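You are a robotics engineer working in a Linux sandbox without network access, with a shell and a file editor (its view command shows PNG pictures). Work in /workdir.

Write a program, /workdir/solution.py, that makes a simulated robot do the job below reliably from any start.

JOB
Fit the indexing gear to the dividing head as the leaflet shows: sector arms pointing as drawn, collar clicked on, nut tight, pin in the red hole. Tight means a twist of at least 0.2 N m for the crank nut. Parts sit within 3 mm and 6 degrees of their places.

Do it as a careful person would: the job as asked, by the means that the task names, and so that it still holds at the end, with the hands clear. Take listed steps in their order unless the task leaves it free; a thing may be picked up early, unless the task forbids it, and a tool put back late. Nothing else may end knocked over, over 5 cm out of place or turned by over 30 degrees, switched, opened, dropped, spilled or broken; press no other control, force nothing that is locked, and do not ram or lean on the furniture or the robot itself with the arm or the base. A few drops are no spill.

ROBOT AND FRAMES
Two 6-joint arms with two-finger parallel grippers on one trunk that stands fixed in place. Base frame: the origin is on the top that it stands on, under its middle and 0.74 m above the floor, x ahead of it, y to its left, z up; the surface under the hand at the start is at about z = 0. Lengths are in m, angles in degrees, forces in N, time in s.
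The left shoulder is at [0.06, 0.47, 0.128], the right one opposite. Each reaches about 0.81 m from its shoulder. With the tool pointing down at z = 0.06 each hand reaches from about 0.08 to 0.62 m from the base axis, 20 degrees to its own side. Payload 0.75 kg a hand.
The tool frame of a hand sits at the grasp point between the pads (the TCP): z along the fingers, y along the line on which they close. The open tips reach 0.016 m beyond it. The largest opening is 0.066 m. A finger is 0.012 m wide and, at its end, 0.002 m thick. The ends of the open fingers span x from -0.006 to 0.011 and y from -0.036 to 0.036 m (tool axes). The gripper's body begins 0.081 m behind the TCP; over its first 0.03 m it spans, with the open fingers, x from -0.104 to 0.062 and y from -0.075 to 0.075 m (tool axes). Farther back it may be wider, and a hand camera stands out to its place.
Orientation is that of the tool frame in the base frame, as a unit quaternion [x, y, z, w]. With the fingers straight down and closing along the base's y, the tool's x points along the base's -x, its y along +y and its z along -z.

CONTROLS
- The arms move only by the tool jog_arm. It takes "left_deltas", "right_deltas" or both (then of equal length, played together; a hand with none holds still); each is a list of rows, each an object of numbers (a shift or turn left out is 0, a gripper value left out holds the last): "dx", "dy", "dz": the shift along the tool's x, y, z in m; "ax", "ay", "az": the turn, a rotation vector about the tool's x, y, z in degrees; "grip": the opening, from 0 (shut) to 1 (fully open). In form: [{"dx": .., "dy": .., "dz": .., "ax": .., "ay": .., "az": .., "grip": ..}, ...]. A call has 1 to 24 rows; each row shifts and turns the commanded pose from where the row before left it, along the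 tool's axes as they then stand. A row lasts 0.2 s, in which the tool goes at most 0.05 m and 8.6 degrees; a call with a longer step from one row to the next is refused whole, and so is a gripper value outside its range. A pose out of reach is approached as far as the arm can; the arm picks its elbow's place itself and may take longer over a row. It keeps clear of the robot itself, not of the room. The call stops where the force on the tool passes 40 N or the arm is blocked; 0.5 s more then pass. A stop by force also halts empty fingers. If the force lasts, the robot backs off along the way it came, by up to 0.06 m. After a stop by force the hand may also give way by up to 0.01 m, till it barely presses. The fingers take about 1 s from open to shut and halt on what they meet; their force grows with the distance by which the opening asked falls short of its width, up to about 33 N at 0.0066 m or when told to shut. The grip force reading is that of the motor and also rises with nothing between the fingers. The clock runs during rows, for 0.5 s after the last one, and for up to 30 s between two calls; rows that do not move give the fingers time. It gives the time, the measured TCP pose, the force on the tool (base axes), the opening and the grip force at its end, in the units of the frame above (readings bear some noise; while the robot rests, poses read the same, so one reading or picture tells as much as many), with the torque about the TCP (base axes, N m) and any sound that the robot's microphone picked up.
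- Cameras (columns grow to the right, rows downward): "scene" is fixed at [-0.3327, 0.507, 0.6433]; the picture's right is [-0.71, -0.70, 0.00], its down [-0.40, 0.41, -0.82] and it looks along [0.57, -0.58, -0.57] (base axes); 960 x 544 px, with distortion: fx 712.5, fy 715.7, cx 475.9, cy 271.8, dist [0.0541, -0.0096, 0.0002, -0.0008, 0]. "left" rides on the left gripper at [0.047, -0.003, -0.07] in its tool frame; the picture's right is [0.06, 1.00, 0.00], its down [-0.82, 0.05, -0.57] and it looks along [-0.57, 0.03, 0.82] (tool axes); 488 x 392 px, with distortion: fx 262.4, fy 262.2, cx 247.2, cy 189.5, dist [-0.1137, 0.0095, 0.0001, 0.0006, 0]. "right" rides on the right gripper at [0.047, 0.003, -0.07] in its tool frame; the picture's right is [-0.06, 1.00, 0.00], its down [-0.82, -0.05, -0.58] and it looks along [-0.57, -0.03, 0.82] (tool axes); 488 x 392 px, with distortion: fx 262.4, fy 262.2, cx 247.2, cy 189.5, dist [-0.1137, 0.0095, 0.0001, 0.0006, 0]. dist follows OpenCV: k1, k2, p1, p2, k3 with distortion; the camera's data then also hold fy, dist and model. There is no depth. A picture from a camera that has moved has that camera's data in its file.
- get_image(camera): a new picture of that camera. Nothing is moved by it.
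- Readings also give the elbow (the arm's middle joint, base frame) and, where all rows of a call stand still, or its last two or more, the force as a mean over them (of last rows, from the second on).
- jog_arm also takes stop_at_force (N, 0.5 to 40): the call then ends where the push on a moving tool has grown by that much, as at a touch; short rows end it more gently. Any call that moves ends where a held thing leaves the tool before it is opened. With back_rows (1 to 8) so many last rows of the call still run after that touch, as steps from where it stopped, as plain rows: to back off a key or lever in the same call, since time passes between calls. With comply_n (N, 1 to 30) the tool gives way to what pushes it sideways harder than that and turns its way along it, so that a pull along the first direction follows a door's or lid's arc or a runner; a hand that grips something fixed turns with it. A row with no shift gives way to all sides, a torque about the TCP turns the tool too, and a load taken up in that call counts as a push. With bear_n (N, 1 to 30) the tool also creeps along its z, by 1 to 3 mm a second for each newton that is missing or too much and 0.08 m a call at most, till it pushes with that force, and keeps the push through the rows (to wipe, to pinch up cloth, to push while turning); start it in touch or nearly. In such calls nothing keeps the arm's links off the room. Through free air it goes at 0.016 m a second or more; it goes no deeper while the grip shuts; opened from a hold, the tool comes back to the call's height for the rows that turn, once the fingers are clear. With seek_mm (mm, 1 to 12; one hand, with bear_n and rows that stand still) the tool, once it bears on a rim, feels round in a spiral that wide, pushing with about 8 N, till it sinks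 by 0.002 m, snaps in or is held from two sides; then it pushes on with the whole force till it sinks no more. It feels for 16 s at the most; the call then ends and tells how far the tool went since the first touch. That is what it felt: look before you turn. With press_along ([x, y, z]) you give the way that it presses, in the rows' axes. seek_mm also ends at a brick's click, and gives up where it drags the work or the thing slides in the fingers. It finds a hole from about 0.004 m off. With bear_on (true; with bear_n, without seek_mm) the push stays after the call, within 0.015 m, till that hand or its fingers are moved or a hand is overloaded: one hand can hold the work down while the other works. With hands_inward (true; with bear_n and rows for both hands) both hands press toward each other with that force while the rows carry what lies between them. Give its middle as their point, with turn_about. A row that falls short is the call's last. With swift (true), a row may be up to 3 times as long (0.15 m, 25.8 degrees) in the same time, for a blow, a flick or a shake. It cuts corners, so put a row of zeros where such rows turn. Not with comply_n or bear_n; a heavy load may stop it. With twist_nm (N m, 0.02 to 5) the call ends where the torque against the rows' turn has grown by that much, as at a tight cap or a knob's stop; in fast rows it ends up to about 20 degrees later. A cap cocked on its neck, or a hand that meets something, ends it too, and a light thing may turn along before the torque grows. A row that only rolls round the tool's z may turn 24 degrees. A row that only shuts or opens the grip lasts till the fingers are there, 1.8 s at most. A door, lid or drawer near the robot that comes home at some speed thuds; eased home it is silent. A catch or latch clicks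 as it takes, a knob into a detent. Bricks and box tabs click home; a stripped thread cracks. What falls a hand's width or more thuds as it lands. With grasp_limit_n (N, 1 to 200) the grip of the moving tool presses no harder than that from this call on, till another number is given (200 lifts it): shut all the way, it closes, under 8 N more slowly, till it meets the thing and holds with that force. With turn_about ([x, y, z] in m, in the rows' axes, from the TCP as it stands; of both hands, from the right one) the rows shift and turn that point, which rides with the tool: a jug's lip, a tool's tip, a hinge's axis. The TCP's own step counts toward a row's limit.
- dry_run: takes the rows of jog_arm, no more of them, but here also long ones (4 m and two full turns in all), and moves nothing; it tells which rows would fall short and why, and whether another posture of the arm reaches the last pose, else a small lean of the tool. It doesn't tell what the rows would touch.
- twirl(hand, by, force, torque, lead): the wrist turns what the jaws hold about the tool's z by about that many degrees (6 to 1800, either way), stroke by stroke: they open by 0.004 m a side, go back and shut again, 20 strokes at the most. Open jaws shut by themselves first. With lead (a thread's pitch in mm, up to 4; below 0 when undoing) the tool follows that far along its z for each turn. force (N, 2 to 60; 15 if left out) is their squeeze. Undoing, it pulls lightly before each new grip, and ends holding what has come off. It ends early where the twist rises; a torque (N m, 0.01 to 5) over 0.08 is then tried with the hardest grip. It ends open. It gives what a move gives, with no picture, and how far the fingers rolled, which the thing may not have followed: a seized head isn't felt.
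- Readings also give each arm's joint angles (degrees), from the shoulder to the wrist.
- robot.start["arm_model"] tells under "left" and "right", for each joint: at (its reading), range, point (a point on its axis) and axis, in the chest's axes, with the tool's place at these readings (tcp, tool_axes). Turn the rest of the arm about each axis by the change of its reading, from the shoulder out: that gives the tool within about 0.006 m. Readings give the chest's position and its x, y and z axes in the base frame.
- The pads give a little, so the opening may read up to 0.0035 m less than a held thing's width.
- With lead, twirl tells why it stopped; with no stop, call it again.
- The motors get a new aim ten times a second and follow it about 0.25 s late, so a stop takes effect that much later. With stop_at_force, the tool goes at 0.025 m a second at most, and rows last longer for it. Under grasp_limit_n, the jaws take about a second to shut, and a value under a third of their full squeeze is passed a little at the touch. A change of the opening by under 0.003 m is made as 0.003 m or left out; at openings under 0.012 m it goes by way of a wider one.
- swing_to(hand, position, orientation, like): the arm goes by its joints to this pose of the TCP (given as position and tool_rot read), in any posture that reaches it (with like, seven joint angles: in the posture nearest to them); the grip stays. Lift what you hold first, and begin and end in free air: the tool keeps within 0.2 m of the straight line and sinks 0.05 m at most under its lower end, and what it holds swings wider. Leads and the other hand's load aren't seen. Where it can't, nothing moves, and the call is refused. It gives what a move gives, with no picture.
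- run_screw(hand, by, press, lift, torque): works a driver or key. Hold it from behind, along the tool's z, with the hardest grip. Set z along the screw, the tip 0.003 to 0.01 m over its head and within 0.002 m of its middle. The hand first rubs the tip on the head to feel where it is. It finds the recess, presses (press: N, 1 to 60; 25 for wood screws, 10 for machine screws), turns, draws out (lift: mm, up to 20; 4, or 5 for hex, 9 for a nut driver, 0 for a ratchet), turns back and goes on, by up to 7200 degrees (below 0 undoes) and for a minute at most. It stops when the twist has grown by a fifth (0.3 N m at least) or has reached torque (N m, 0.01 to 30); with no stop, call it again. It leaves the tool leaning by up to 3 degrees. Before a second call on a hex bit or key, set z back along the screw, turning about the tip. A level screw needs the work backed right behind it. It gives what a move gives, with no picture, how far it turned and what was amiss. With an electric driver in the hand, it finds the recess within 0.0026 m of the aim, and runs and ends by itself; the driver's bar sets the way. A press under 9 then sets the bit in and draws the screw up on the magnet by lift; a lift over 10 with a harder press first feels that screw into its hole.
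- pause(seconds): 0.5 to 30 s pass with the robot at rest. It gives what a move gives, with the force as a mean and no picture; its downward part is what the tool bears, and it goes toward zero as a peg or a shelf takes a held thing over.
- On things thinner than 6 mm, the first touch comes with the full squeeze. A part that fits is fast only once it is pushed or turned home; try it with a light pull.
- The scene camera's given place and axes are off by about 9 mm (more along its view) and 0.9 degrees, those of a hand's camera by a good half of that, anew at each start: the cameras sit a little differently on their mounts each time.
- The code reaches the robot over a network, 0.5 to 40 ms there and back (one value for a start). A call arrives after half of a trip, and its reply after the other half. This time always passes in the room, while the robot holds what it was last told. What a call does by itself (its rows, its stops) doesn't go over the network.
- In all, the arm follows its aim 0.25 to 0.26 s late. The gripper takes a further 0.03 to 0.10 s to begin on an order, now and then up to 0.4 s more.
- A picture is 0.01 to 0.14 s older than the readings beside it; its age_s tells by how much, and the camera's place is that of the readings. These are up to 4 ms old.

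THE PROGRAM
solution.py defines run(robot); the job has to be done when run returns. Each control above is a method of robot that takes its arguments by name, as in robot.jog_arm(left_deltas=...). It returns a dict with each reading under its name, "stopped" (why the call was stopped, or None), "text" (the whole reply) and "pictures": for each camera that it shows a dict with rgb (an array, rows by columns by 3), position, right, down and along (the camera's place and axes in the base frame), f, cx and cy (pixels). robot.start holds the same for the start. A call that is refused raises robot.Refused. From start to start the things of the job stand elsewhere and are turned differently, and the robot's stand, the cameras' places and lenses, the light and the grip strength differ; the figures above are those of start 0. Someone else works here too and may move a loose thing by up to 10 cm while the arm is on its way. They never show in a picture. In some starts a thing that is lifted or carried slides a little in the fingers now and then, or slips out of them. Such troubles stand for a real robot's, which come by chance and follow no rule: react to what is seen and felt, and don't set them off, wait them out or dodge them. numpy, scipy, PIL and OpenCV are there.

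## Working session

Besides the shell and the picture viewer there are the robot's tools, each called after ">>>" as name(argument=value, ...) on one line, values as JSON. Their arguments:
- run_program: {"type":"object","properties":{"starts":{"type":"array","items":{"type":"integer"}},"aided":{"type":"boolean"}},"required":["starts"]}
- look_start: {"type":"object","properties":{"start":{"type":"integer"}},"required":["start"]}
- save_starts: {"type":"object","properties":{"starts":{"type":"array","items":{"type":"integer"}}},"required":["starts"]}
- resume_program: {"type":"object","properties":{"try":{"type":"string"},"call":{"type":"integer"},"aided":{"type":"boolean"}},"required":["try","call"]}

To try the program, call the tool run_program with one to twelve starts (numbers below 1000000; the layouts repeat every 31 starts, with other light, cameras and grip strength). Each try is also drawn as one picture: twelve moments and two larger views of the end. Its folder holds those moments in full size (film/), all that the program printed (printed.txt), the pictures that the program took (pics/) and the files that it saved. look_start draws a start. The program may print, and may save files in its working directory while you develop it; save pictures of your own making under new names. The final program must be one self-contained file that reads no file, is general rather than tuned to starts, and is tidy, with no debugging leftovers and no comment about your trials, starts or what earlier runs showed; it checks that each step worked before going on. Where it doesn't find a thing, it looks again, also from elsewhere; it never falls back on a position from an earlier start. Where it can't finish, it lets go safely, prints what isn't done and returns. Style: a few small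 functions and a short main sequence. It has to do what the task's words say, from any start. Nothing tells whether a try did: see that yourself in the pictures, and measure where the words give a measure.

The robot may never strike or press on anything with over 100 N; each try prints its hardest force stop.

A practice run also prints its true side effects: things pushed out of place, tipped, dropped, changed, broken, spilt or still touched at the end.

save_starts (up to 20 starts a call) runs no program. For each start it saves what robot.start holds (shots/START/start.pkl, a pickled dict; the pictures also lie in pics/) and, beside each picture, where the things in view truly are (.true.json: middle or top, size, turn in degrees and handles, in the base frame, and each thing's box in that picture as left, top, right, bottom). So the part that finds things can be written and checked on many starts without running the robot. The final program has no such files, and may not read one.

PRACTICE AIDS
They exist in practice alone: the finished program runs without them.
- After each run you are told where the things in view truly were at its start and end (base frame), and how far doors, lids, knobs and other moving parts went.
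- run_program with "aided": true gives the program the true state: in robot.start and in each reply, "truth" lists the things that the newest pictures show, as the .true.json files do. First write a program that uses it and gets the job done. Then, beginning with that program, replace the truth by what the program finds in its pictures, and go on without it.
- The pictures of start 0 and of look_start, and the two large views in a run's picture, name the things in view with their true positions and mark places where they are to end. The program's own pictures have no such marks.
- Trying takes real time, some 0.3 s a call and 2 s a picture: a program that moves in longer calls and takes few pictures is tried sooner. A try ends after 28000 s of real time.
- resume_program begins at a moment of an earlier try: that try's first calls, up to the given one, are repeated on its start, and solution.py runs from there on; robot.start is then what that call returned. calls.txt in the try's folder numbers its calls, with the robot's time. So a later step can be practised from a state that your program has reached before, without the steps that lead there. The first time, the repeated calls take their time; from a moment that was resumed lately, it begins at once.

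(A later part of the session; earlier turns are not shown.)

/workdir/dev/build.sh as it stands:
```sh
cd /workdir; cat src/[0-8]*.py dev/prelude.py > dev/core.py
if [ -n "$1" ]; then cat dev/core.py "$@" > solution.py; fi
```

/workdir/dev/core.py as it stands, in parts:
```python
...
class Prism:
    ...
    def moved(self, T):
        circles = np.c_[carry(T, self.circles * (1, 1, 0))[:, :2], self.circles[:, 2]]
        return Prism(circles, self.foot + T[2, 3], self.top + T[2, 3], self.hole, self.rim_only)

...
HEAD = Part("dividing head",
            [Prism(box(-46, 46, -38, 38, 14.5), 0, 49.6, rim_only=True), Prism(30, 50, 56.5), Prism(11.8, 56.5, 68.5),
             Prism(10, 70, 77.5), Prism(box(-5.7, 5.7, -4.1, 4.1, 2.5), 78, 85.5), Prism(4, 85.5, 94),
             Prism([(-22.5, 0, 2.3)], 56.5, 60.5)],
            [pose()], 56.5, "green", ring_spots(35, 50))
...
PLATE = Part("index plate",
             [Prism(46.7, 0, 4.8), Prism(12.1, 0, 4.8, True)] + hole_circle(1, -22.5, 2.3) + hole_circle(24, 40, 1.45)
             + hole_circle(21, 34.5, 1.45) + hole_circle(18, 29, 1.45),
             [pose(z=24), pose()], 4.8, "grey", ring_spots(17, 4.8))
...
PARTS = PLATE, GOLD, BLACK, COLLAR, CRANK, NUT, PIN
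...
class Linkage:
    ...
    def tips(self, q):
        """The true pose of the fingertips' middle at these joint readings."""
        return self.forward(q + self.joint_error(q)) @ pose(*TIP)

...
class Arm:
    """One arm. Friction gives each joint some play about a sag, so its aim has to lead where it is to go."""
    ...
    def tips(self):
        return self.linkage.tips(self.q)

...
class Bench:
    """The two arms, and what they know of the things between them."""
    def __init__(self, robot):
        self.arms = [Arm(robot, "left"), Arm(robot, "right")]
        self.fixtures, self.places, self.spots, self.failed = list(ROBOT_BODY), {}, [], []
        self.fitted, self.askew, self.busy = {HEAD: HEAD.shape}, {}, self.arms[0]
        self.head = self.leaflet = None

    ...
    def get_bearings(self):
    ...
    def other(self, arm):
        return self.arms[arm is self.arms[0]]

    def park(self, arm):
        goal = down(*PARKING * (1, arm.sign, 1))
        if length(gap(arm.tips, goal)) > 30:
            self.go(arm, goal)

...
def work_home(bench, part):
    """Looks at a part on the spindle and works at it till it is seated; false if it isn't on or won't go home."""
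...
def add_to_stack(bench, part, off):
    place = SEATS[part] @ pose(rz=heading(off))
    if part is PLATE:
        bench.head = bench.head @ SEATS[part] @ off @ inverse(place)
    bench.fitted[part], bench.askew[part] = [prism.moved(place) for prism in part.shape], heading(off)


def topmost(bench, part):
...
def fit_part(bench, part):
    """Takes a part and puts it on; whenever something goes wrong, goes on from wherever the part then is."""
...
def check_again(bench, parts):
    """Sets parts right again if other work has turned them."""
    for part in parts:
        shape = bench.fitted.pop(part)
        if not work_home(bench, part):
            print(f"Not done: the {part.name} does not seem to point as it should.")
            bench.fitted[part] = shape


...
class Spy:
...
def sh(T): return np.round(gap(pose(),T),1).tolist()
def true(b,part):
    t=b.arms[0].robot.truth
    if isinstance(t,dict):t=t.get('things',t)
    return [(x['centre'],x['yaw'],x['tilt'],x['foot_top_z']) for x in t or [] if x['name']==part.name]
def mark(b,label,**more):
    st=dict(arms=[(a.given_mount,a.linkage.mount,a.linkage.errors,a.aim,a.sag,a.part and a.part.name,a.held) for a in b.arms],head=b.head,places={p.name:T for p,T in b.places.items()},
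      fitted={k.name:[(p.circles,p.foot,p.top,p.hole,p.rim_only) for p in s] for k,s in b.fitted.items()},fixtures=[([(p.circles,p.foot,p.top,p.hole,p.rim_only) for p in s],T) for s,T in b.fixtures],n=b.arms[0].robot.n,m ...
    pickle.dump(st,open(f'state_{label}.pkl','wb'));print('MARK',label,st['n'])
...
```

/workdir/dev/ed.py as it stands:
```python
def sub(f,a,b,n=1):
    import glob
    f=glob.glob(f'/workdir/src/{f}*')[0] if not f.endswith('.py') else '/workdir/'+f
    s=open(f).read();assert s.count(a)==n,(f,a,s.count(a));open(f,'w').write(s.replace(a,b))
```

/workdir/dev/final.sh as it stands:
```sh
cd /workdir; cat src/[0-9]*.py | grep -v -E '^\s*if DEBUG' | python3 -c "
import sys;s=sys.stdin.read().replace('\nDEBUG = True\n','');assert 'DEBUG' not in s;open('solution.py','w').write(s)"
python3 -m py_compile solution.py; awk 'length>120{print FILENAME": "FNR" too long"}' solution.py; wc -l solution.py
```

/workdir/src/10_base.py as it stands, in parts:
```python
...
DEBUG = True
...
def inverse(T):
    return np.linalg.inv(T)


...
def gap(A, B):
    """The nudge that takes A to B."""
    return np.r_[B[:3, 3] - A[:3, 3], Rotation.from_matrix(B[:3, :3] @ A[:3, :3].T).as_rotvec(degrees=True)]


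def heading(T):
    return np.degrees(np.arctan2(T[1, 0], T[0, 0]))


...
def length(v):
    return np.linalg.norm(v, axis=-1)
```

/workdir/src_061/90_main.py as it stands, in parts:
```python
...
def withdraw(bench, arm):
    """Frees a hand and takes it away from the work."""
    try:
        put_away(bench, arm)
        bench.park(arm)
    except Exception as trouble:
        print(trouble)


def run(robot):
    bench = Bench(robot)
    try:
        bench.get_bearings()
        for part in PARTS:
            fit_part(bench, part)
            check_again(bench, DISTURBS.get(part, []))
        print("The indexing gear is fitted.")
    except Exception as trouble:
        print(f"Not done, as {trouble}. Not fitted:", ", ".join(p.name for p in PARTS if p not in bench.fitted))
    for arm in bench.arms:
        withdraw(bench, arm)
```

View /workdir/dev/a.png

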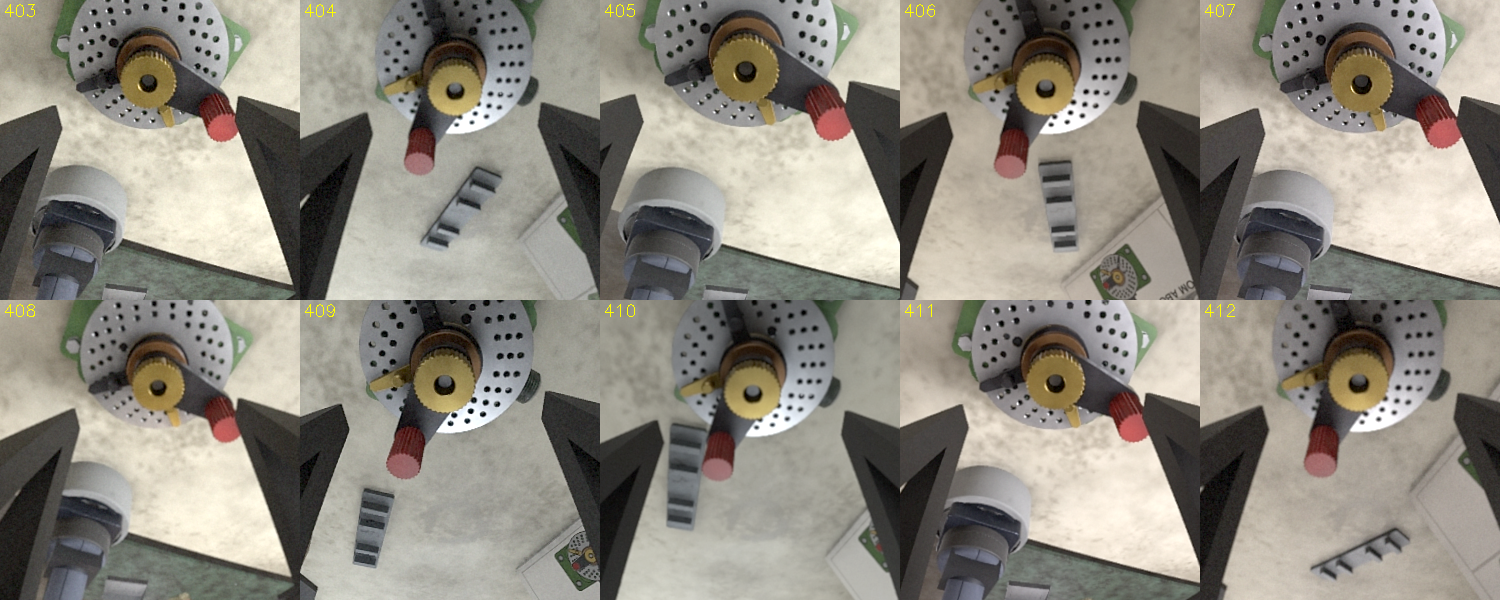

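>>> run_program(starts=[413,414,415,416,417,418,419,420,421,422])

```text
start 413: the program ran to its end; ended at 1282 s after 704 calls; force stops 1, the hardest at 40 N; side effects: none; picture: runs/062_start413/film.png
truly, at the start (base frame, m): index plate middle [0.206, 0.253, 0.027], turned -62.0 degrees; gold sector arm middle [0.273, -0.217, 0.022], turned -70.0 degrees; black sector arm middle [0.301, -0.292, 0.022], turned -70.0 degrees; index crank middle [0.125, -0.148, 0.004], turned -99.0 degrees; index pin middle [0.18, -0.235, 0.008], turned 5.0 degrees; spring collar middle [0.291, 0.143, 0.004], turned 20.0 degrees; crank nut middle [0.276, -0.009, 0.007], turned 52.0 degrees; arm rest middle [0.286, -0.251, 0.008], turned -70.0 degrees; leaflet middle [0.503, -0.093, 0.133], turned -92.0 degrees; disc rest middle [0.206, 0.253, 0.012], turned -97.0 degrees; pin block middle [0.11, -0.3, 0.015], turned -90.0 degrees
truly, at the end (base frame, m): index plate middle [0.19, 0.01, 0.059], turned -90.0 degrees; gold sector arm middle [0.181, 0.0, 0.067], turned -134.0 degrees; black sector arm middle [0.18, 0.02, 0.071], turned 136.0 degrees; index crank middle [0.19, -0.008, 0.082], turned -90.0 degrees; index pin middle [0.19, -0.03, 0.083], turned -103.0 degrees; spring collar middle [0.19, 0.01, 0.074], turned -25.0 degrees; crank nut middle [0.19, 0.01, 0.093], turned 1.0 degrees; arm rest middle [0.287, -0.246, 0.008], turned -69.0 degrees; disc rest middle [0.206, 0.253, 0.012], turned -97.0 degrees; pin block middle [0.11, -0.3, 0.015], turned -90.0 degrees; leaflet middle [0.503, -0.093, 0.133], turned -92.0 degrees
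the left arm was stopped on its way
The indexing gear is fitted.

start 414: the program ran to its end; ended at 1323 s after 706 calls; force stops 0; side effects: none; picture: runs/062_start414/film.png
truly, at the start (base frame, m): index plate middle [0.155, 0.264, 0.027], turned -25.0 degrees; gold sector arm middle [0.202, -0.126, 0.022], turned -77.0 degrees; black sector arm middle [0.22, -0.204, 0.022], turned -77.0 degrees; index crank middle [0.05, -0.178, 0.004], turned 102.0 degrees; index pin middle [0.149, -0.074, 0.008], turned -66.0 degrees; spring collar middle [0.085, 0.071, 0.004], turned -82.0 degrees; crank nut middle [0.213, 0.135, 0.007], turned 7.0 degrees; disc rest middle [0.155, 0.264, 0.012], turned -60.0 degrees; leaflet middle [0.487, 0.027, 0.133], turned -87.0 degrees; arm rest middle [0.211, -0.162, 0.008], turned -77.0 degrees; pin block middle [0.11, -0.3, 0.015], turned -90.0 degrees
truly, at the end (base frame, m): index plate middle [0.19, 0.01, 0.059], turned -91.0 degrees; gold sector arm middle [0.18, 0.0, 0.067], turned -136.0 degrees; black sector arm middle [0.18, 0.02, 0.071], turned 135.0 degrees; index crank middle [0.19, -0.008, 0.082], turned -91.0 degrees; index pin middle [0.19, -0.03, 0.083], turned 154.0 degrees; spring collar middle [0.19, 0.01, 0.074], turned -172.0 degrees; crank nut middle [0.19, 0.01, 0.093], turned -13.0 degrees; disc rest middle [0.155, 0.264, 0.012], turned -60.0 degrees; pin block middle [0.11, -0.3, 0.015], turned -90.0 degrees; arm rest middle [0.212, -0.159, 0.008], turned -76.0 degrees; leaflet middle [0.487, 0.027, 0.133], turned -87.0 degrees
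the index pin is not where it was
The indexing gear is fitted.

start 415: the program ran to its end; ended at 1377 s after 729 calls; force stops 0; side effects: none; picture: runs/062_start415/film.png
truly, at the start (base frame, m): index plate middle [0.29, 0.143, 0.027], turned -56.0 degrees; gold sector arm middle [0.322, -0.224, 0.022], turned -94.0 degrees; black sector arm middle [0.316, -0.304, 0.022], turned -94.0 degrees; index crank middle [0.104, -0.194, 0.004], turned 132.0 degrees; index pin middle [0.208, -0.331, 0.008], turned 16.0 degrees; spring collar middle [0.006, 0.121, 0.004], turned 134.0 degrees; crank nut middle [0.161, 0.342, 0.007], turned -172.0 degrees; leaflet middle [0.501, 0.012, 0.133], turned -87.0 degrees; disc rest middle [0.29, 0.143, 0.012], turned -91.0 degrees; arm rest middle [0.319, -0.261, 0.008], turned -94.0 degrees; pin block middle [0.11, -0.3, 0.015], turned -90.0 degrees
truly, at the end (base frame, m): index plate middle [0.19, 0.01, 0.059], turned -91.0 degrees; gold sector arm middle [0.181, 0.0, 0.067], turned -134.0 degrees; black sector arm middle [0.18, 0.019, 0.071], turned 136.0 degrees; index crank middle [0.19, -0.008, 0.082], turned -90.0 degrees; index pin middle [0.19, -0.03, 0.083], turned 121.0 degrees; spring collar middle [0.19, 0.01, 0.074], turned 178.0 degrees; crank nut middle [0.19, 0.01, 0.093], turned 107.0 degrees; arm rest middle [0.323, -0.257, 0.008], turned -94.0 degrees; pin block middle [0.11, -0.3, 0.015], turned -90.0 degrees; disc rest middle [0.29, 0.143, 0.012], turned -92.0 degrees
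the index crank is not where it was
The indexing gear is fitted.

start 416: the program ran to its end; ended at 1159 s after 623 calls; force stops 0; side effects: none; picture: runs/062_start416/film.png
truly, at the start (base frame, m): index plate middle [0.293, 0.197, 0.027], turned -50.0 degrees; gold sector arm middle [0.345, -0.172, 0.022], turned -88.0 degrees; black sector arm middle [0.348, -0.252, 0.022], turned -88.0 degrees; index crank middle [0.29, 0.095, 0.004], turned 160.0 degrees; index pin middle [0.037, -0.121, 0.008], turned 107.0 degrees; spring collar middle [0.098, -0.054, 0.004], turned -89.0 degrees; crank nut middle [0.179, 0.164, 0.007], turned -133.0 degrees; disc rest middle [0.293, 0.197, 0.012], turned -85.0 degrees; arm rest middle [0.346, -0.209, 0.008], turned -88.0 degrees; leaflet middle [0.491, -0.027, 0.133], turned -89.0 degrees; pin block middle [0.11, -0.3, 0.015], turned -90.0 degrees
truly, at the end (base frame, m): index plate middle [0.19, 0.01, 0.059], turned -90.0 degrees; gold sector arm middle [0.18, 0.0, 0.067], turned -135.0 degrees; black sector arm middle [0.181, 0.02, 0.071], turned 134.0 degrees; index crank middle [0.189, -0.008, 0.082], turned -92.0 degrees; index pin middle [0.189, -0.03, 0.084], turned -104.0 degrees; spring collar middle [0.19, 0.01, 0.074], turned 4.0 degrees; crank nut middle [0.19, 0.01, 0.093], turned -139.0 degrees; arm rest middle [0.348, -0.206, 0.008], turned -87.0 degrees; pin block middle [0.11, -0.3, 0.015], turned -90.0 degrees; disc rest middle [0.293, 0.197, 0.012], turned -85.0 degrees; leaflet middle [0.491, -0.027, 0.133], turned -89.0 degrees
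The indexing gear is fitted.

start 417: the program ran to its end; ended at 1260 s after 680 calls; force stops 0; side effects: none; picture: runs/062_start417/film.png
truly, at the start (base frame, m): index plate middle [0.315, 0.153, 0.027], turned -81.0 degrees; gold sector arm middle [0.266, -0.223, 0.022], turned -70.0 degrees; black sector arm middle [0.293, -0.298, 0.022], turned -70.0 degrees; index crank middle [0.017, -0.306, 0.004], turned -97.0 degrees; index pin middle [0.035, -0.096, 0.008], turned -4.0 degrees; spring collar middle [0.304, 0.02, 0.004], turned 16.0 degrees; crank nut middle [0.183, 0.119, 0.007], turned 95.0 degrees; leaflet middle [0.515, 0.118, 0.133], turned -90.0 degrees; disc rest middle [0.315, 0.153, 0.012], turned -116.0 degrees; arm rest middle [0.278, -0.257, 0.008], turned -70.0 degrees; pin block middle [0.11, -0.3, 0.015], turned -90.0 degrees
truly, at the end (base frame, m): index plate middle [0.19, 0.01, 0.059], turned -89.0 degrees; gold sector arm middle [0.181, 0.0, 0.067], turned -134.0 degrees; black sector arm middle [0.18, 0.019, 0.071], turned 136.0 degrees; index crank middle [0.19, -0.008, 0.082], turned -90.0 degrees; index pin middle [0.19, -0.03, 0.083], turned -103.0 degrees; spring collar middle [0.19, 0.01, 0.074], turned 47.0 degrees; crank nut middle [0.19, 0.01, 0.093], turned 51.0 degrees; arm rest middle [0.278, -0.257, 0.008], turned -70.0 degrees; pin block middle [0.11, -0.3, 0.015], turned -90.0 degrees; disc rest middle [0.315, 0.153, 0.012], turned -115.0 degrees; leaflet middle [0.515, 0.118, 0.133], turned -90.0 degrees
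the spring collar is not where it was
The indexing gear is fitted.

start 418: the program ran to its end; ended at 1395 s after 756 calls; force stops 0; side effects: none; picture: runs/062_start418/film.png
truly, at the start (base frame, m): index plate middle [0.313, 0.132, 0.027], turned -68.0 degrees; gold sector arm middle [0.187, -0.139, 0.022], turned -126.0 degrees; black sector arm middle [0.14, -0.203, 0.022], turned -126.0 degrees; index crank middle [0.37, -0.043, 0.004], turned -23.0 degrees; index pin middle [0.322, -0.163, 0.008], turned 147.0 degrees; spring collar middle [0.12, 0.141, 0.004], turned 61.0 degrees; crank nut middle [-0.001, 0.249, 0.007], turned -93.0 degrees; disc rest middle [0.313, 0.132, 0.012], turned -103.0 degrees; arm rest middle [0.165, -0.168, 0.008], turned -126.0 degrees; leaflet middle [0.524, 0.049, 0.133], turned -88.0 degrees; pin block middle [0.11, -0.3, 0.015], turned -90.0 degrees
truly, at the end (base frame, m): index plate middle [0.19, 0.01, 0.059], turned -91.0 degrees; gold sector arm middle [0.18, 0.001, 0.067], turned -136.0 degrees; black sector arm middle [0.18, 0.02, 0.071], turned 134.0 degrees; index crank middle [0.19, -0.008, 0.082], turned -91.0 degrees; index pin middle [0.189, -0.03, 0.083], turned 134.0 degrees; spring collar middle [0.19, 0.01, 0.074], turned 46.0 degrees; crank nut middle [0.19, 0.01, 0.093], turned -70.0 degrees; pin block middle [0.11, -0.3, 0.015], turned -90.0 degrees; arm rest middle [0.165, -0.173, 0.008], turned -127.0 degrees; disc rest middle [0.313, 0.132, 0.012], turned -103.0 degrees; leaflet middle [0.524, 0.049, 0.133], turned -88.0 degrees
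the index crank is not where it was
The indexing gear is fitted.

start 419: the program ran to its end; ended at 1390 s after 758 calls; force stops 0; side effects: none; picture: runs/062_start419/film.png
truly, at the start (base frame, m): index plate middle [0.128, 0.213, 0.027], turned -19.0 degrees; gold sector arm middle [0.255, -0.243, 0.022], turned -88.0 degrees; black sector arm middle [0.257, -0.323, 0.022], turned -88.0 degrees; index crank middle [0.362, -0.155, 0.004], turned -179.0 degrees; index pin middle [0.206, -0.121, 0.008], turned -52.0 degrees; spring collar middle [0.291, -0.014, 0.004], turned -124.0 degrees; crank nut middle [0.306, 0.092, 0.007], turned -14.0 degrees; leaflet middle [0.459, 0.099, 0.133], turned -93.0 degrees; arm rest middle [0.256, -0.279, 0.008], turned -88.0 degrees; disc rest middle [0.128, 0.213, 0.012], turned -54.0 degrees; pin block middle [0.11, -0.3, 0.015], turned -90.0 degrees
truly, at the end (base frame, m): index plate middle [0.19, 0.01, 0.059], turned -91.0 degrees; gold sector arm middle [0.18, 0.001, 0.067], turned -136.0 degrees; black sector arm middle [0.181, 0.02, 0.071], turned 134.0 degrees; index crank middle [0.189, -0.008, 0.082], turned -92.0 degrees; index pin middle [0.188, -0.03, 0.083], turned -5.0 degrees; spring collar middle [0.19, 0.01, 0.074], turned -152.0 degrees; crank nut middle [0.19, 0.01, 0.093], turned -26.0 degrees; arm rest middle [0.258, -0.276, 0.008], turned -88.0 degrees; pin block middle [0.11, -0.3, 0.015], turned -90.0 degrees; disc rest middle [0.128, 0.213, 0.012], turned -54.0 degrees; leaflet middle [0.459, 0.099, 0.133], turned -93.0 degrees
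Not done: the gold sector arm does not seem to point as it should.
the index pin is not where it was
The indexing gear is fitted.

start 420: the program ran to its end; ended at 1326 s after 696 calls; force stops 0; side effects: none; picture: runs/062_start420/film.png
truly, at the start (base frame, m): index plate middle [0.207, 0.205, 0.027], turned -34.0 degrees; gold sector arm middle [0.238, -0.224, 0.022], turned -103.0 degrees; black sector arm middle [0.22, -0.302, 0.022], turned -103.0 degrees; index crank middle [0.063, -0.168, 0.004], turned -81.0 degrees; index pin middle [0.073, -0.178, 0.017], turned 85.0 degrees; spring collar middle [0.285, 0.088, 0.004], turned -94.0 degrees; crank nut middle [0.027, 0.241, 0.007], turned -146.0 degrees; leaflet middle [0.503, -0.005, 0.133], turned -83.0 degrees; arm rest middle [0.229, -0.259, 0.008], turned -103.0 degrees; disc rest middle [0.207, 0.205, 0.012], turned -69.0 degrees; pin block middle [0.11, -0.3, 0.015], turned -90.0 degrees
truly, at the end (base frame, m): index plate middle [0.19, 0.01, 0.059], turned -90.0 degrees; gold sector arm middle [0.18, 0.001, 0.067], turned -135.0 degrees; black sector arm middle [0.18, 0.019, 0.071], turned 136.0 degrees; index crank middle [0.19, -0.008, 0.082], turned -90.0 degrees; index pin middle [0.19, -0.03, 0.083], turned -135.0 degrees; spring collar middle [0.19, 0.01, 0.074], turned -123.0 degrees; crank nut middle [0.19, 0.01, 0.093], turned -32.0 degrees; arm rest middle [0.233, -0.256, 0.008], turned -103.0 degrees; pin block middle [0.11, -0.3, 0.015], turned -90.0 degrees; disc rest middle [0.208, 0.205, 0.012], turned -69.0 degrees
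The indexing gear is fitted.

start 421: the program ran to its end; ended at 1253 s after 683 calls; force stops 0; side effects: none; picture: runs/062_start421/film.png
truly, at the start (base frame, m): index plate middle [0.189, 0.238, 0.027], turned -58.0 degrees; gold sector arm middle [0.275, -0.211, 0.022], turned -110.0 degrees; black sector arm middle [0.248, -0.286, 0.022], turned -110.0 degrees; index crank middle [0.168, -0.162, 0.004], turned -125.0 degrees; index pin middle [0.271, -0.04, 0.008], turned 179.0 degrees; spring collar middle [0.006, -0.159, 0.004], turned 28.0 degrees; crank nut middle [0.058, 0.232, 0.007], turned -56.0 degrees; leaflet middle [0.383, 0.106, 0.133], turned -93.0 degrees; disc rest middle [0.189, 0.238, 0.012], turned -93.0 degrees; arm rest middle [0.263, -0.245, 0.008], turned -110.0 degrees; pin block middle [0.11, -0.3, 0.015], turned -90.0 degrees
truly, at the end (base frame, m): index plate middle [0.19, 0.01, 0.059], turned -91.0 degrees; gold sector arm middle [0.18, 0.0, 0.067], turned -136.0 degrees; black sector arm middle [0.18, 0.02, 0.071], turned 134.0 degrees; index crank middle [0.19, -0.008, 0.082], turned -91.0 degrees; index pin middle [0.189, -0.03, 0.083], turned 60.0 degrees; spring collar middle [0.19, 0.01, 0.074], turned 0.0 degrees; crank nut middle [0.19, 0.01, 0.093], turned -53.0 degrees; arm rest middle [0.263, -0.243, 0.008], turned -110.0 degrees; disc rest middle [0.189, 0.238, 0.012], turned -93.0 degrees; pin block middle [0.11, -0.3, 0.015], turned -90.0 degrees; leaflet middle [0.387, 0.106, 0.133], turned -92.0 degrees
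The indexing gear is fitted.

start 422: the program ran to its end; ended at 1233 s after 657 calls; force stops 0; side effects: none; picture: runs/062_start422/film.png
truly, at the start (base frame, m): index plate middle [0.228, 0.205, 0.027], turned -38.0 degrees; gold sector arm middle [0.274, -0.187, 0.022], turned -56.0 degrees; black sector arm middle [0.319, -0.253, 0.022], turned -56.0 degrees; index crank middle [0.056, 0.148, 0.004], turned 114.0 degrees; index pin middle [0.04, -0.15, 0.008], turned -43.0 degrees; spring collar middle [0.338, 0.083, 0.004], turned 115.0 degrees; crank nut middle [0.058, 0.273, 0.007], turned 131.0 degrees; leaflet middle [0.503, -0.062, 0.133], turned -89.0 degrees; disc rest middle [0.228, 0.205, 0.012], turned -73.0 degrees; arm rest middle [0.295, -0.217, 0.008], turned -56.0 degrees; pin block middle [0.11, -0.3, 0.015], turned -90.0 degrees
truly, at the end (base frame, m): index plate middle [0.19, 0.01, 0.059], turned -90.0 degrees; gold sector arm middle [0.181, 0.001, 0.067], turned -135.0 degrees; black sector arm middle [0.181, 0.02, 0.071], turned 135.0 degrees; index crank middle [0.19, -0.008, 0.082], turned -90.0 degrees; index pin middle [0.19, -0.03, 0.083], turned -106.0 degrees; spring collar middle [0.19, 0.01, 0.074], turned 84.0 degrees; crank nut middle [0.19, 0.01, 0.093], turned 140.0 degrees; arm rest middle [0.295, -0.212, 0.008], turned -55.0 degrees; pin block middle [0.11, -0.3, 0.015], turned -90.0 degrees; disc rest middle [0.228, 0.205, 0.012], turned -73.0 degrees; leaflet middle [0.503, -0.062, 0.133], turned -89.0 degrees
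the index pin slipped out of the fingers
The indexing gear is fitted.
```

```bash
cd /workdir; cmp solution.py good_061.py && echo same; cat runs/062_start419/printed.txt; ls runs/062_start419/pics | grep png | sort -n | tr '\n' ' '; echo; grep -v "jog_arm$\|get_image$" runs/062_start413/calls.txt | head
```

```text
same
Not done: the gold sector arm does not seem to point as it should.
the index pin is not where it was
The indexing gear is fitted.
000_left.png 000_right.png 000_scene.png 007_left.png 009_left.png 012_left.png 014_left.png 016_left.png 019_left.png 021_left.png 023_left.png 026_left.png 028_left.png 030_left.png 033_left.png 041_right.png 043_right.png 046_right.png 048_right.png 050_right.png 053_right.png 055_right.png 057_right.png 060_right.png 062_right.png 064_right.png 067_right.png 075_left.png 077_left.png 079_left.png 089_left.png 094_left.png 110_left.png 113_left.png 128_left.png 131_left.png 138_right.png 140_right.png 142_right.png 151_right.png 156_right.png 174_right.png 177_right.png 184_right.png 186_right.png 188_right.png 196_right.png 202_right.png 220_right.png 222_right.png 226_right.png 228_right.png 233_right.png 235_right.png 244_left.png 246_left.png 248_left.png 257_left.png 261_left.png 277_left.png 279_left.png 297_left.png 299_left.png 303_left.png 306_left.png 312_left.png 315_left.png 322_right.png 324_right.png 327_right.png 350_right.png 355_right.png 357_right.png 359_right.png 368_right.png 373_right.png 411_right.png 413_right.png 427_right.png 429_right.png 437_left.png 439_left.png 441_left.png 453_left.png 457_left.png 472_left.png 474_left.png 686_left.png 688_left.png 693_left.png 696_left.png 700_left.png 702_left.png 707_left.png 709_left.png 717_right.png 722_right.png 725_right.png 728_right.png 732_right.png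 735_right.png 738_right.png 742_right.png 747_right.png 752_right.png 754_right.png 756_right.png 766_right.png 771_right.png 797_right.png 799_right.png 804_right.png 807_right.png 811_right.png 813_right.png 
```

```bash
cd /workdir && cat > /tmp/a.py <<'E'
import cv2,numpy as np
ims=[cv2.imread(f'runs/062_start419/pics/{n}.png') for n in ('693_left','696_left','804_right','807_right')]
cv2.imwrite('dev/a.png',np.vstack([np.hstack(ims[:2]),np.hstack(ims[2:])]))
E
./py /tmp/a.py; ls runs/062_start413/pics | grep png | sort -n | sed -n '28,200p' | sed 's/.png//' | tr '\n' ' '
```

```text
074_left 076_left 079_left 088_left 093_left 118_left 122_left 125_left 127_left 136_left 140_left 156_left 159_left 174_left 176_left 183_right 185_right 187_right 196_right 201_right 219_right 221_right 228_right 230_right 232_right 241_right 246_right 265_right 268_right 272_right 275_right 281_right 284_right 292_left 294_left 296_left 304_left 309_left 324_left 327_left 345_left 348_left 353_left 356_left 362_left 364_left 370_right 372_right 374_right 383_right 387_right 408_right 411_right 420_left 422_left 424_left 433_left 437_left 451_left 453_left 629_left 632_left 638_left 641_left 646_left 649_left 654_left 657_left 663_right 665_right 667_right 687_right 691_right 693_right 695_right 704_right 710_right 740_right 742_right 747_right 749_right 755_right 757_right 
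```

View /workdir/dev/a.png

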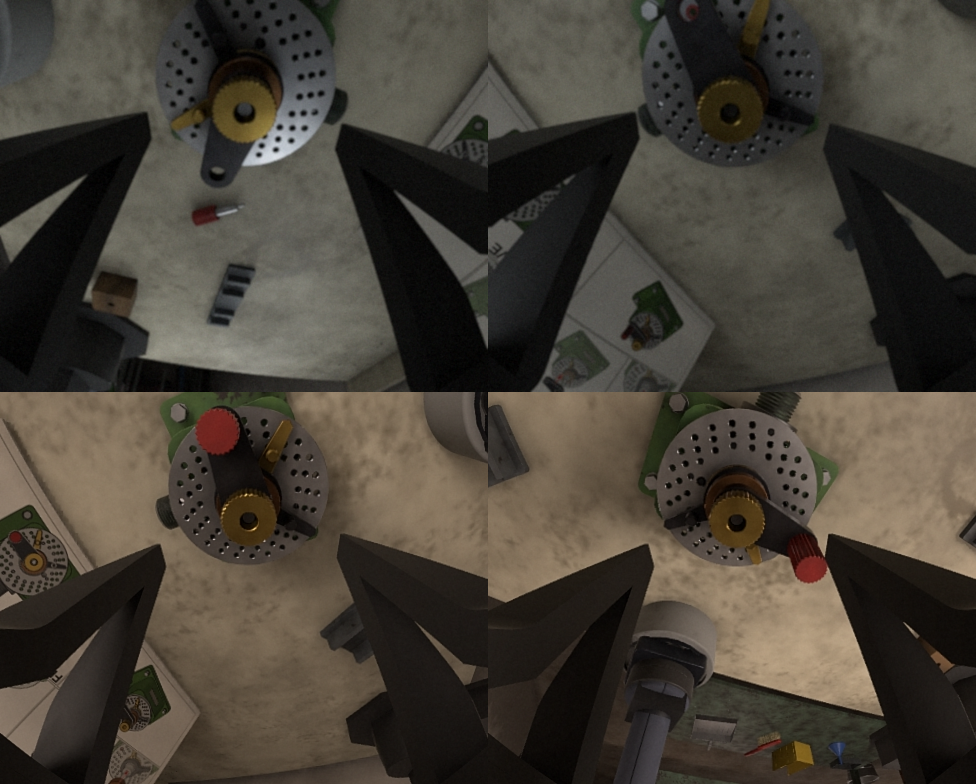

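```bash
cd /workdir && cat > /tmp/a.py <<'E'
import cv2,numpy as np
ims=[cv2.imread(f'runs/062_start413/pics/{n}.png') for n in ('088_left','093_left','136_left','140_left')]
ims=[np.uint8(255*np.clip(im/np.percentile(im,99.5),0,1)**0.7) for im in ims]
cv2.imwrite('dev/a.png',np.vstack([np.hstack(ims[:2]),np.hstack(ims[2:])]))
E
./py /tmp/a.py; sed -n 76,108p runs/062_start413/calls.txt | tr '\n' ';'
```

```text
76 133.7 s jog_arm;77 133.7 s get_image;78 138.7 s jog_arm;79 140.7 s jog_arm;80 141.8 s jog_arm;81 142.9 s jog_arm;82 144.1 s jog_arm;83 145.2 s jog_arm;84 146.3 s jog_arm;85 151.5 s jog_arm;86 155.9 s jog_arm;87 158.8 s jog_arm;88 162.5 s jog_arm;89 164.5 s jog_arm;90 166.8 s jog_arm;91 168.2 s jog_arm;92 169.5 s jog_arm;93 170.6 s jog_arm;94 172.2 s jog_arm;95 173.7 s jog_arm;96 175.7 s jog_arm;97 176.8 s jog_arm;98 176.8 s get_image;99 178.9 s jog_arm;100 180.1 s jog_arm;101 181.2 s jog_arm;102 181.2 s get_image;103 183.3 s jog_arm;104 183.3 s get_image;105 184.9 s jog_arm;106 185.0 s get_image;107 186.4 s jog_arm;108 187.9 s jog_arm;
```

View /workdir/dev/a.png

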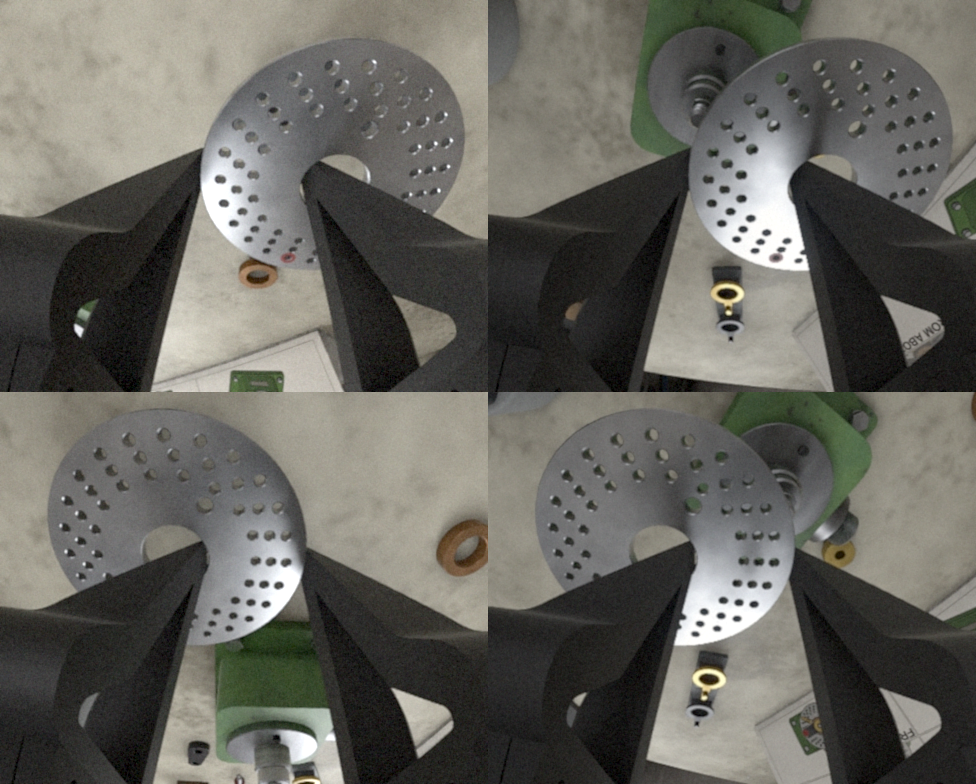

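```bash
cd /workdir && cat > /tmp/e.py <<'E'
from ed import sub
sub('75','''    """Sets parts right again if other work has turned them."""
    for part in parts:
        shape = bench.fitted.pop(part)
        if not work_home(bench, part):
            print(f"Not done: the {part.name} does not seem to point as it should.")
            bench.fitted[part] = shape
''','''    """Sets parts right again if other work has turned them; where one hand fails, the other has a try."""
    for part in parts:
        shape = bench.fitted.pop(part)
        bench.confirmed.discard(part)
        if not work_home(bench, part):
            bench.park(bench.busy)
            bench.busy = bench.other(bench.busy)
            work_home(bench, part)
        bench.fitted.setdefault(part, shape)
''')
sub('75','''    bench.fitted[part], bench.askew[part] = [prism.moved(place) for prism in part.shape], heading(off)
''','''    bench.fitted[part], bench.askew[part] = [prism.moved(place) for prism in part.shape], heading(off)
    bench.confirmed.add(part)
''')
sub('60','''        self.fitted, self.askew, self.busy = {HEAD: HEAD.shape}, {}, self.arms[0]
''','''        self.fitted, self.askew, self.confirmed, self.busy = {HEAD: HEAD.shape}, {}, set(), self.arms[0]
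''')
sub('90','''        print("The indexing gear is fitted.")
    except Exception as trouble:
        print(f"Not done, as {trouble}. Not fitted:", ", ".join(p.name for p in PARTS if p not in bench.fitted))
    for arm in bench.arms:
        withdraw(bench, arm)
''','''    except Exception as trouble:
        print("Stopped:", trouble)
    for arm in bench.arms:
        withdraw(bench, arm)
    undone = [part.name for part in PARTS if part not in bench.confirmed]
    print("Not done: " + ", ".join(undone) if undone else "The indexing gear is fitted.")
''')
E
./py /tmp/e.py; cat > /tmp/m.py <<'E'
def run(robot):
    global DEBUG
    b=Bench(Spy(robot));b.get_bearings();mark(b,'surveyed')
    _d=Arm.step
    def step(a,T,pace=40):
        try:_d(a,T,pace)
        finally:
            if a.part is PLATE and length(gap(b.head,a.tips@a.held)[:2])<10:
                r=a.robot.get_image(camera=a.side)
                print('STEP',sh(inverse(b.head)@a.tips@a.held)[:3],'tips',sh(inverse(b.head)@a.tips)[:3],round(a.width,1),true(b,PLATE),a.robot.pause(seconds=0.5)[a.side+'_wrist_force'])
    Arm.step=step
    fit_part(b,PLATE)
    for a in b.arms: b.park(a)
    print(' '*3000)
E
sh dev/build.sh /tmp/m.py
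```

```text
(no output)
```

>>> run_program(starts=[413,403], aided=true)

```text
start 413: the program ran to its end; ended at 217 s after 134 calls; force stops 0; side effects: none; picture: runs/063_start413/film.png
truly, at the start (base frame, m): index plate middle [0.206, 0.253, 0.027], turned -62.0 degrees; gold sector arm middle [0.273, -0.217, 0.022], turned -70.0 degrees; black sector arm middle [0.301, -0.292, 0.022], turned -70.0 degrees; index crank middle [0.125, -0.148, 0.004], turned -99.0 degrees; index pin middle [0.18, -0.235, 0.008], turned 5.0 degrees; spring collar middle [0.291, 0.143, 0.004], turned 20.0 degrees; crank nut middle [0.276, -0.009, 0.007], turned 52.0 degrees; arm rest middle [0.286, -0.251, 0.008], turned -70.0 degrees; leaflet middle [0.503, -0.093, 0.133], turned -92.0 degrees; disc rest middle [0.206, 0.253, 0.012], turned -97.0 degrees; pin block middle [0.11, -0.3, 0.015], turned -90.0 degrees
truly, at the end (base frame, m): index plate middle [0.19, 0.01, 0.059], turned -90.0 degrees; gold sector arm middle [0.273, -0.217, 0.022], turned -70.0 degrees; black sector arm middle [0.301, -0.292, 0.022], turned -70.0 degrees; index crank middle [0.125, -0.148, 0.004], turned -99.0 degrees; index pin middle [0.18, -0.235, 0.008], turned 5.0 degrees; spring collar middle [0.291, 0.143, 0.004], turned 20.0 degrees; crank nut middle [0.276, -0.009, 0.007], turned 52.0 degrees; arm rest middle [0.286, -0.251, 0.008], turned -70.0 degrees; disc rest middle [0.206, 0.253, 0.012], turned -97.0 degrees; pin block middle [0.11, -0.3, 0.015], turned -90.0 degrees; leaflet middle [0.503, -0.093, 0.133], turned -92.0 degrees

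start 403: the program ran to its end; ended at 212 s after 134 calls; force stops 0; side effects: none; picture: runs/063_start403/film.png
truly, at the start (base frame, m): index plate middle [0.275, 0.201, 0.027], turned -17.0 degrees; gold sector arm middle [0.323, -0.137, 0.022], turned -106.0 degrees; black sector arm middle [0.301, -0.214, 0.022], turned -106.0 degrees; index crank middle [0.345, 0.005, 0.004], turned 87.0 degrees; index pin middle [0.107, -0.005, 0.008], turned -148.0 degrees; spring collar middle [0.175, 0.25, 0.004], turned 20.0 degrees; crank nut middle [0.08, 0.123, 0.007], turned -113.0 degrees; disc rest middle [0.275, 0.201, 0.012], turned -52.0 degrees; arm rest middle [0.313, -0.172, 0.008], turned -106.0 degrees; leaflet middle [0.522, 0.043, 0.133], turned -88.0 degrees; pin block middle [0.11, -0.3, 0.015], turned -90.0 degrees
truly, at the end (base frame, m): index plate middle [0.19, 0.01, 0.059], turned -90.0 degrees; gold sector arm middle [0.323, -0.137, 0.022], turned -106.0 degrees; black sector arm middle [0.301, -0.214, 0.022], turned -106.0 degrees; index crank middle [0.345, 0.005, 0.004], turned 87.0 degrees; index pin middle [0.107, -0.005, 0.008], turned -148.0 degrees; spring collar middle [0.175, 0.25, 0.004], turned 20.0 degrees; crank nut middle [0.08, 0.123, 0.007], turned -113.0 degrees; pin block middle [0.11, -0.3, 0.015], turned -90.0 degrees; disc rest middle [0.275, 0.201, 0.012], turned -52.0 degrees; arm rest middle [0.313, -0.172, 0.008], turned -106.0 degrees; leaflet middle [0.522, 0.043, 0.133], turned -88.0 degrees
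```

```bash
cd /workdir && sh dev/final.sh; for s in 413 403; do sed -n '/MARK/,$p' runs/063_start$s/printed.txt | cut -c1-190 | head -30; done
```

```text
1496 solution.py
MARK surveyed 55
take index plate left True [-62.2  -3.1 133.9  -0.   48.8  -9.7] 0 44.2 36
  close 0 [-0.1  0.6  0.2  0.1 -0.5  0.1] 0.89
  close 1 [ 0.1  0.1  0.1 -0.   0.1 -0. ] 0.89
  close 2 [-0.1  0.3  0.1  0.   0.1  0. ] 0.88
  rise [-0.8  1.9  0.3]
  held [-0.5  0.4 -0.3  0.2  0.3  0.6] 0.73 35.3
  held [-0.1  0.2  0.   0.2 -0.1  0.1] 0.79 35.3
  head [-0.  1.  0. -0.  0. -0.] 0.57
  sight 3
STEP [1.0, -0.0, 97.4] tips [8.4, -28.4, 93.1] 35.3 [([0.19, 0.01, 0.099], -90.0, 1, [0.096, 0.103])] [5.6, -23.5, -1.3]
STEP [-0.3, -0.6, 99.5] tips [7.3, -28.9, 95.3] 35.3 [([0.19, 0.011, 0.101], -90.0, 1, [0.098, 0.105])] [4.2, -22.7, -1.9]
STEP [-0.7, -0.9, 96.1] tips [6.8, -29.3, 92.0] 35.3 [([0.189, 0.011, 0.098], -90.0, 1, [0.095, 0.101])] [1.7, -12.1, -6.2]
STEP [-0.8, -0.6, 97.4] tips [6.7, -28.9, 93.3] 35.3 [([0.19, 0.011, 0.099], -90.0, 1, [0.096, 0.102])] [0.6, 0.4, -9.7]
STEP [0.7, 0.4, 100.3] tips [8.2, -28.0, 96.1] 35.3 [([0.19, 0.01, 0.102], -90.0, 0, [0.099, 0.105])] [-1.4, 6.0, -9.5]
STEP [0.4, 1.0, 98.3] tips [7.8, -27.4, 94.1] 35.3 [([0.191, 0.01, 0.1], -90.0, 0, [0.097, 0.103])] [3.9, -17.0, 0.0]
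STEP [0.0, 0.1, 97.3] tips [7.5, -28.2, 93.2] 35.3 [([0.191, 0.01, 0.099], -90.0, 0, [0.096, 0.103])] [2.3, -14.0, -2.5]
STEP [-0.7, 0.5, 95.6] tips [6.7, -27.9, 91.4] 35.3 [([0.191, 0.011, 0.097], -90.0, 1, [0.094, 0.1])] [2.2, -9.2, 0.0]
STEP [-0.3, 0.4, 92.0] tips [7.4, -27.9, 87.9] 35.3 [([0.191, 0.011, 0.094], -89.0, 0, [0.091, 0.097])] [2.2, -5.9, 3.5]
  rise [ 0.6 -0.2  2. ]
  inspect index plate [4, 5] [1.0, -0.2, 9.3, 5.3, -9.1, -2.7] 0.86 pla(190,10,68|-93,11)
  come down 11.1 0
  rise [0.3 0.2 2.5]
  inspect index plate [6, 7] [0.7, -0.3, -0.5, 0.5, -0.2, -0.1] 0.82 pla(190,10,59|-90,0)
                                                                                                                                                                                              
MARK surveyed 56
take index plate left True [-56.1   9.2 117.1  -0.3  52.5  -6.1] 0 57.9 36
  close 0 [-0.1  0.1 -0.1  0.1  0.1 -0.1] 0.88
  close 1 [-0.1 -0.2 -0.1 -0.   0.1  0. ] 0.87
  close 2 [ 0.   0.1  0.2 -0.  -0.  -0. ] 0.86
  rise [-0.5  2.   0.2]
  held [-0.4 -0.4 -0.2  0.1  0.   0.4] 0.67 35.7
  held [ 0.3  0.2 -0.3  0.1  0.1 -0.1] 0.7 35.7
  head [ 0.5  0.8  0.   0.   0.  -0. ] 0.67
  sight 3
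STEP [-1.3, -0.3, 102.6] tips [-15.9, -25.2, 97.8] 35.7 [([0.19, 0.012, 0.105], -90.0, 1, [0.102, 0.108])] [4.8, -20.5, -0.6]
STEP [-1.4, -1.2, 99.5] tips [-16.2, -26.0, 94.7] 35.7 [([0.189, 0.013, 0.102], -90.0, 0, [0.099, 0.105])] [0.1, -1.2, -1.6]
STEP [-1.7, 0.1, 99.9] tips [-16.4, -24.7, 95.1] 35.7 [([0.19, 0.013, 0.102], -90.0, 0, [0.099, 0.105])] [-3.9, 14.3, -4.4]
STEP [2.3, 0.8, 101.2] tips [-12.4, -24.1, 96.2] 35.7 [([0.191, 0.009, 0.103], -90.0, 1, [0.1, 0.106])] [-2.4, 4.7, 1.1]
STEP [-0.2, 1.2, 98.3] tips [-14.9, -23.6, 93.5] 35.7 [([0.191, 0.011, 0.1], -90.0, 0, [0.098, 0.103])] [-1.1, 8.1, -1.8]
STEP [-0.3, 1.1, 96.3] tips [-14.9, -23.7, 91.4] 35.7 [([0.191, 0.011, 0.098], -90.0, 0, [0.096, 0.101])] [3.9, -9.8, 1.8]
STEP [-0.1, -1.0, 97.7] tips [-14.9, -25.8, 93.0] 35.7 [([0.189, 0.011, 0.1], -90.0, 0, [0.097, 0.103])] [-1.5, 5.6, -8.5]
STEP [-0.2, -0.7, 96.8] tips [-14.9, -25.5, 91.9] 35.7 [([0.189, 0.011, 0.099], -90.0, 0, [0.096, 0.102])] [1.8, -12.2, 1.1]
STEP [1.0, 0.3, 93.0] tips [-13.7, -24.5, 88.0] 35.7 [([0.19, 0.01, 0.095], -90.0, 1, [0.092, 0.098])] [0.4, -1.5, 5.2]
  rise [ 1.1 -1.7  4.6]
  inspect index plate [4, 5] [1.1, -0.6, 8.5, -8.9, -4.9, -1.4] 0.87 pla(190,10,68|-91,10)
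  come down 10.3 0
  rise [ 0.1 -0.3  1.6]
  inspect index plate [6, 7] [1.2, -0.4, -0.9, 0.1, -0.1, -0.1] 0.89 pla(190,10,59|-90,0)
                                                                                                                                                                                              
```

```bash
cd /workdir && sh dev/final.sh && cp solution.py good_064.py && cp -r src src_064 && grep -c DEBUG solution.py; tail -16 solution.py
```

```text
1496 solution.py
0
        print(trouble)


def run(robot):
    bench = Bench(robot)
    try:
        bench.get_bearings()
        for part in PARTS:
            fit_part(bench, part)
            check_again(bench, DISTURBS.get(part, []))
    except Exception as trouble:
        print("Stopped:", trouble)
    for arm in bench.arms:
        withdraw(bench, arm)
    undone = [part.name for part in PARTS if part not in bench.confirmed]
    print("Not done: " + ", ".join(undone) if undone else "The indexing gear is fitted.")
```

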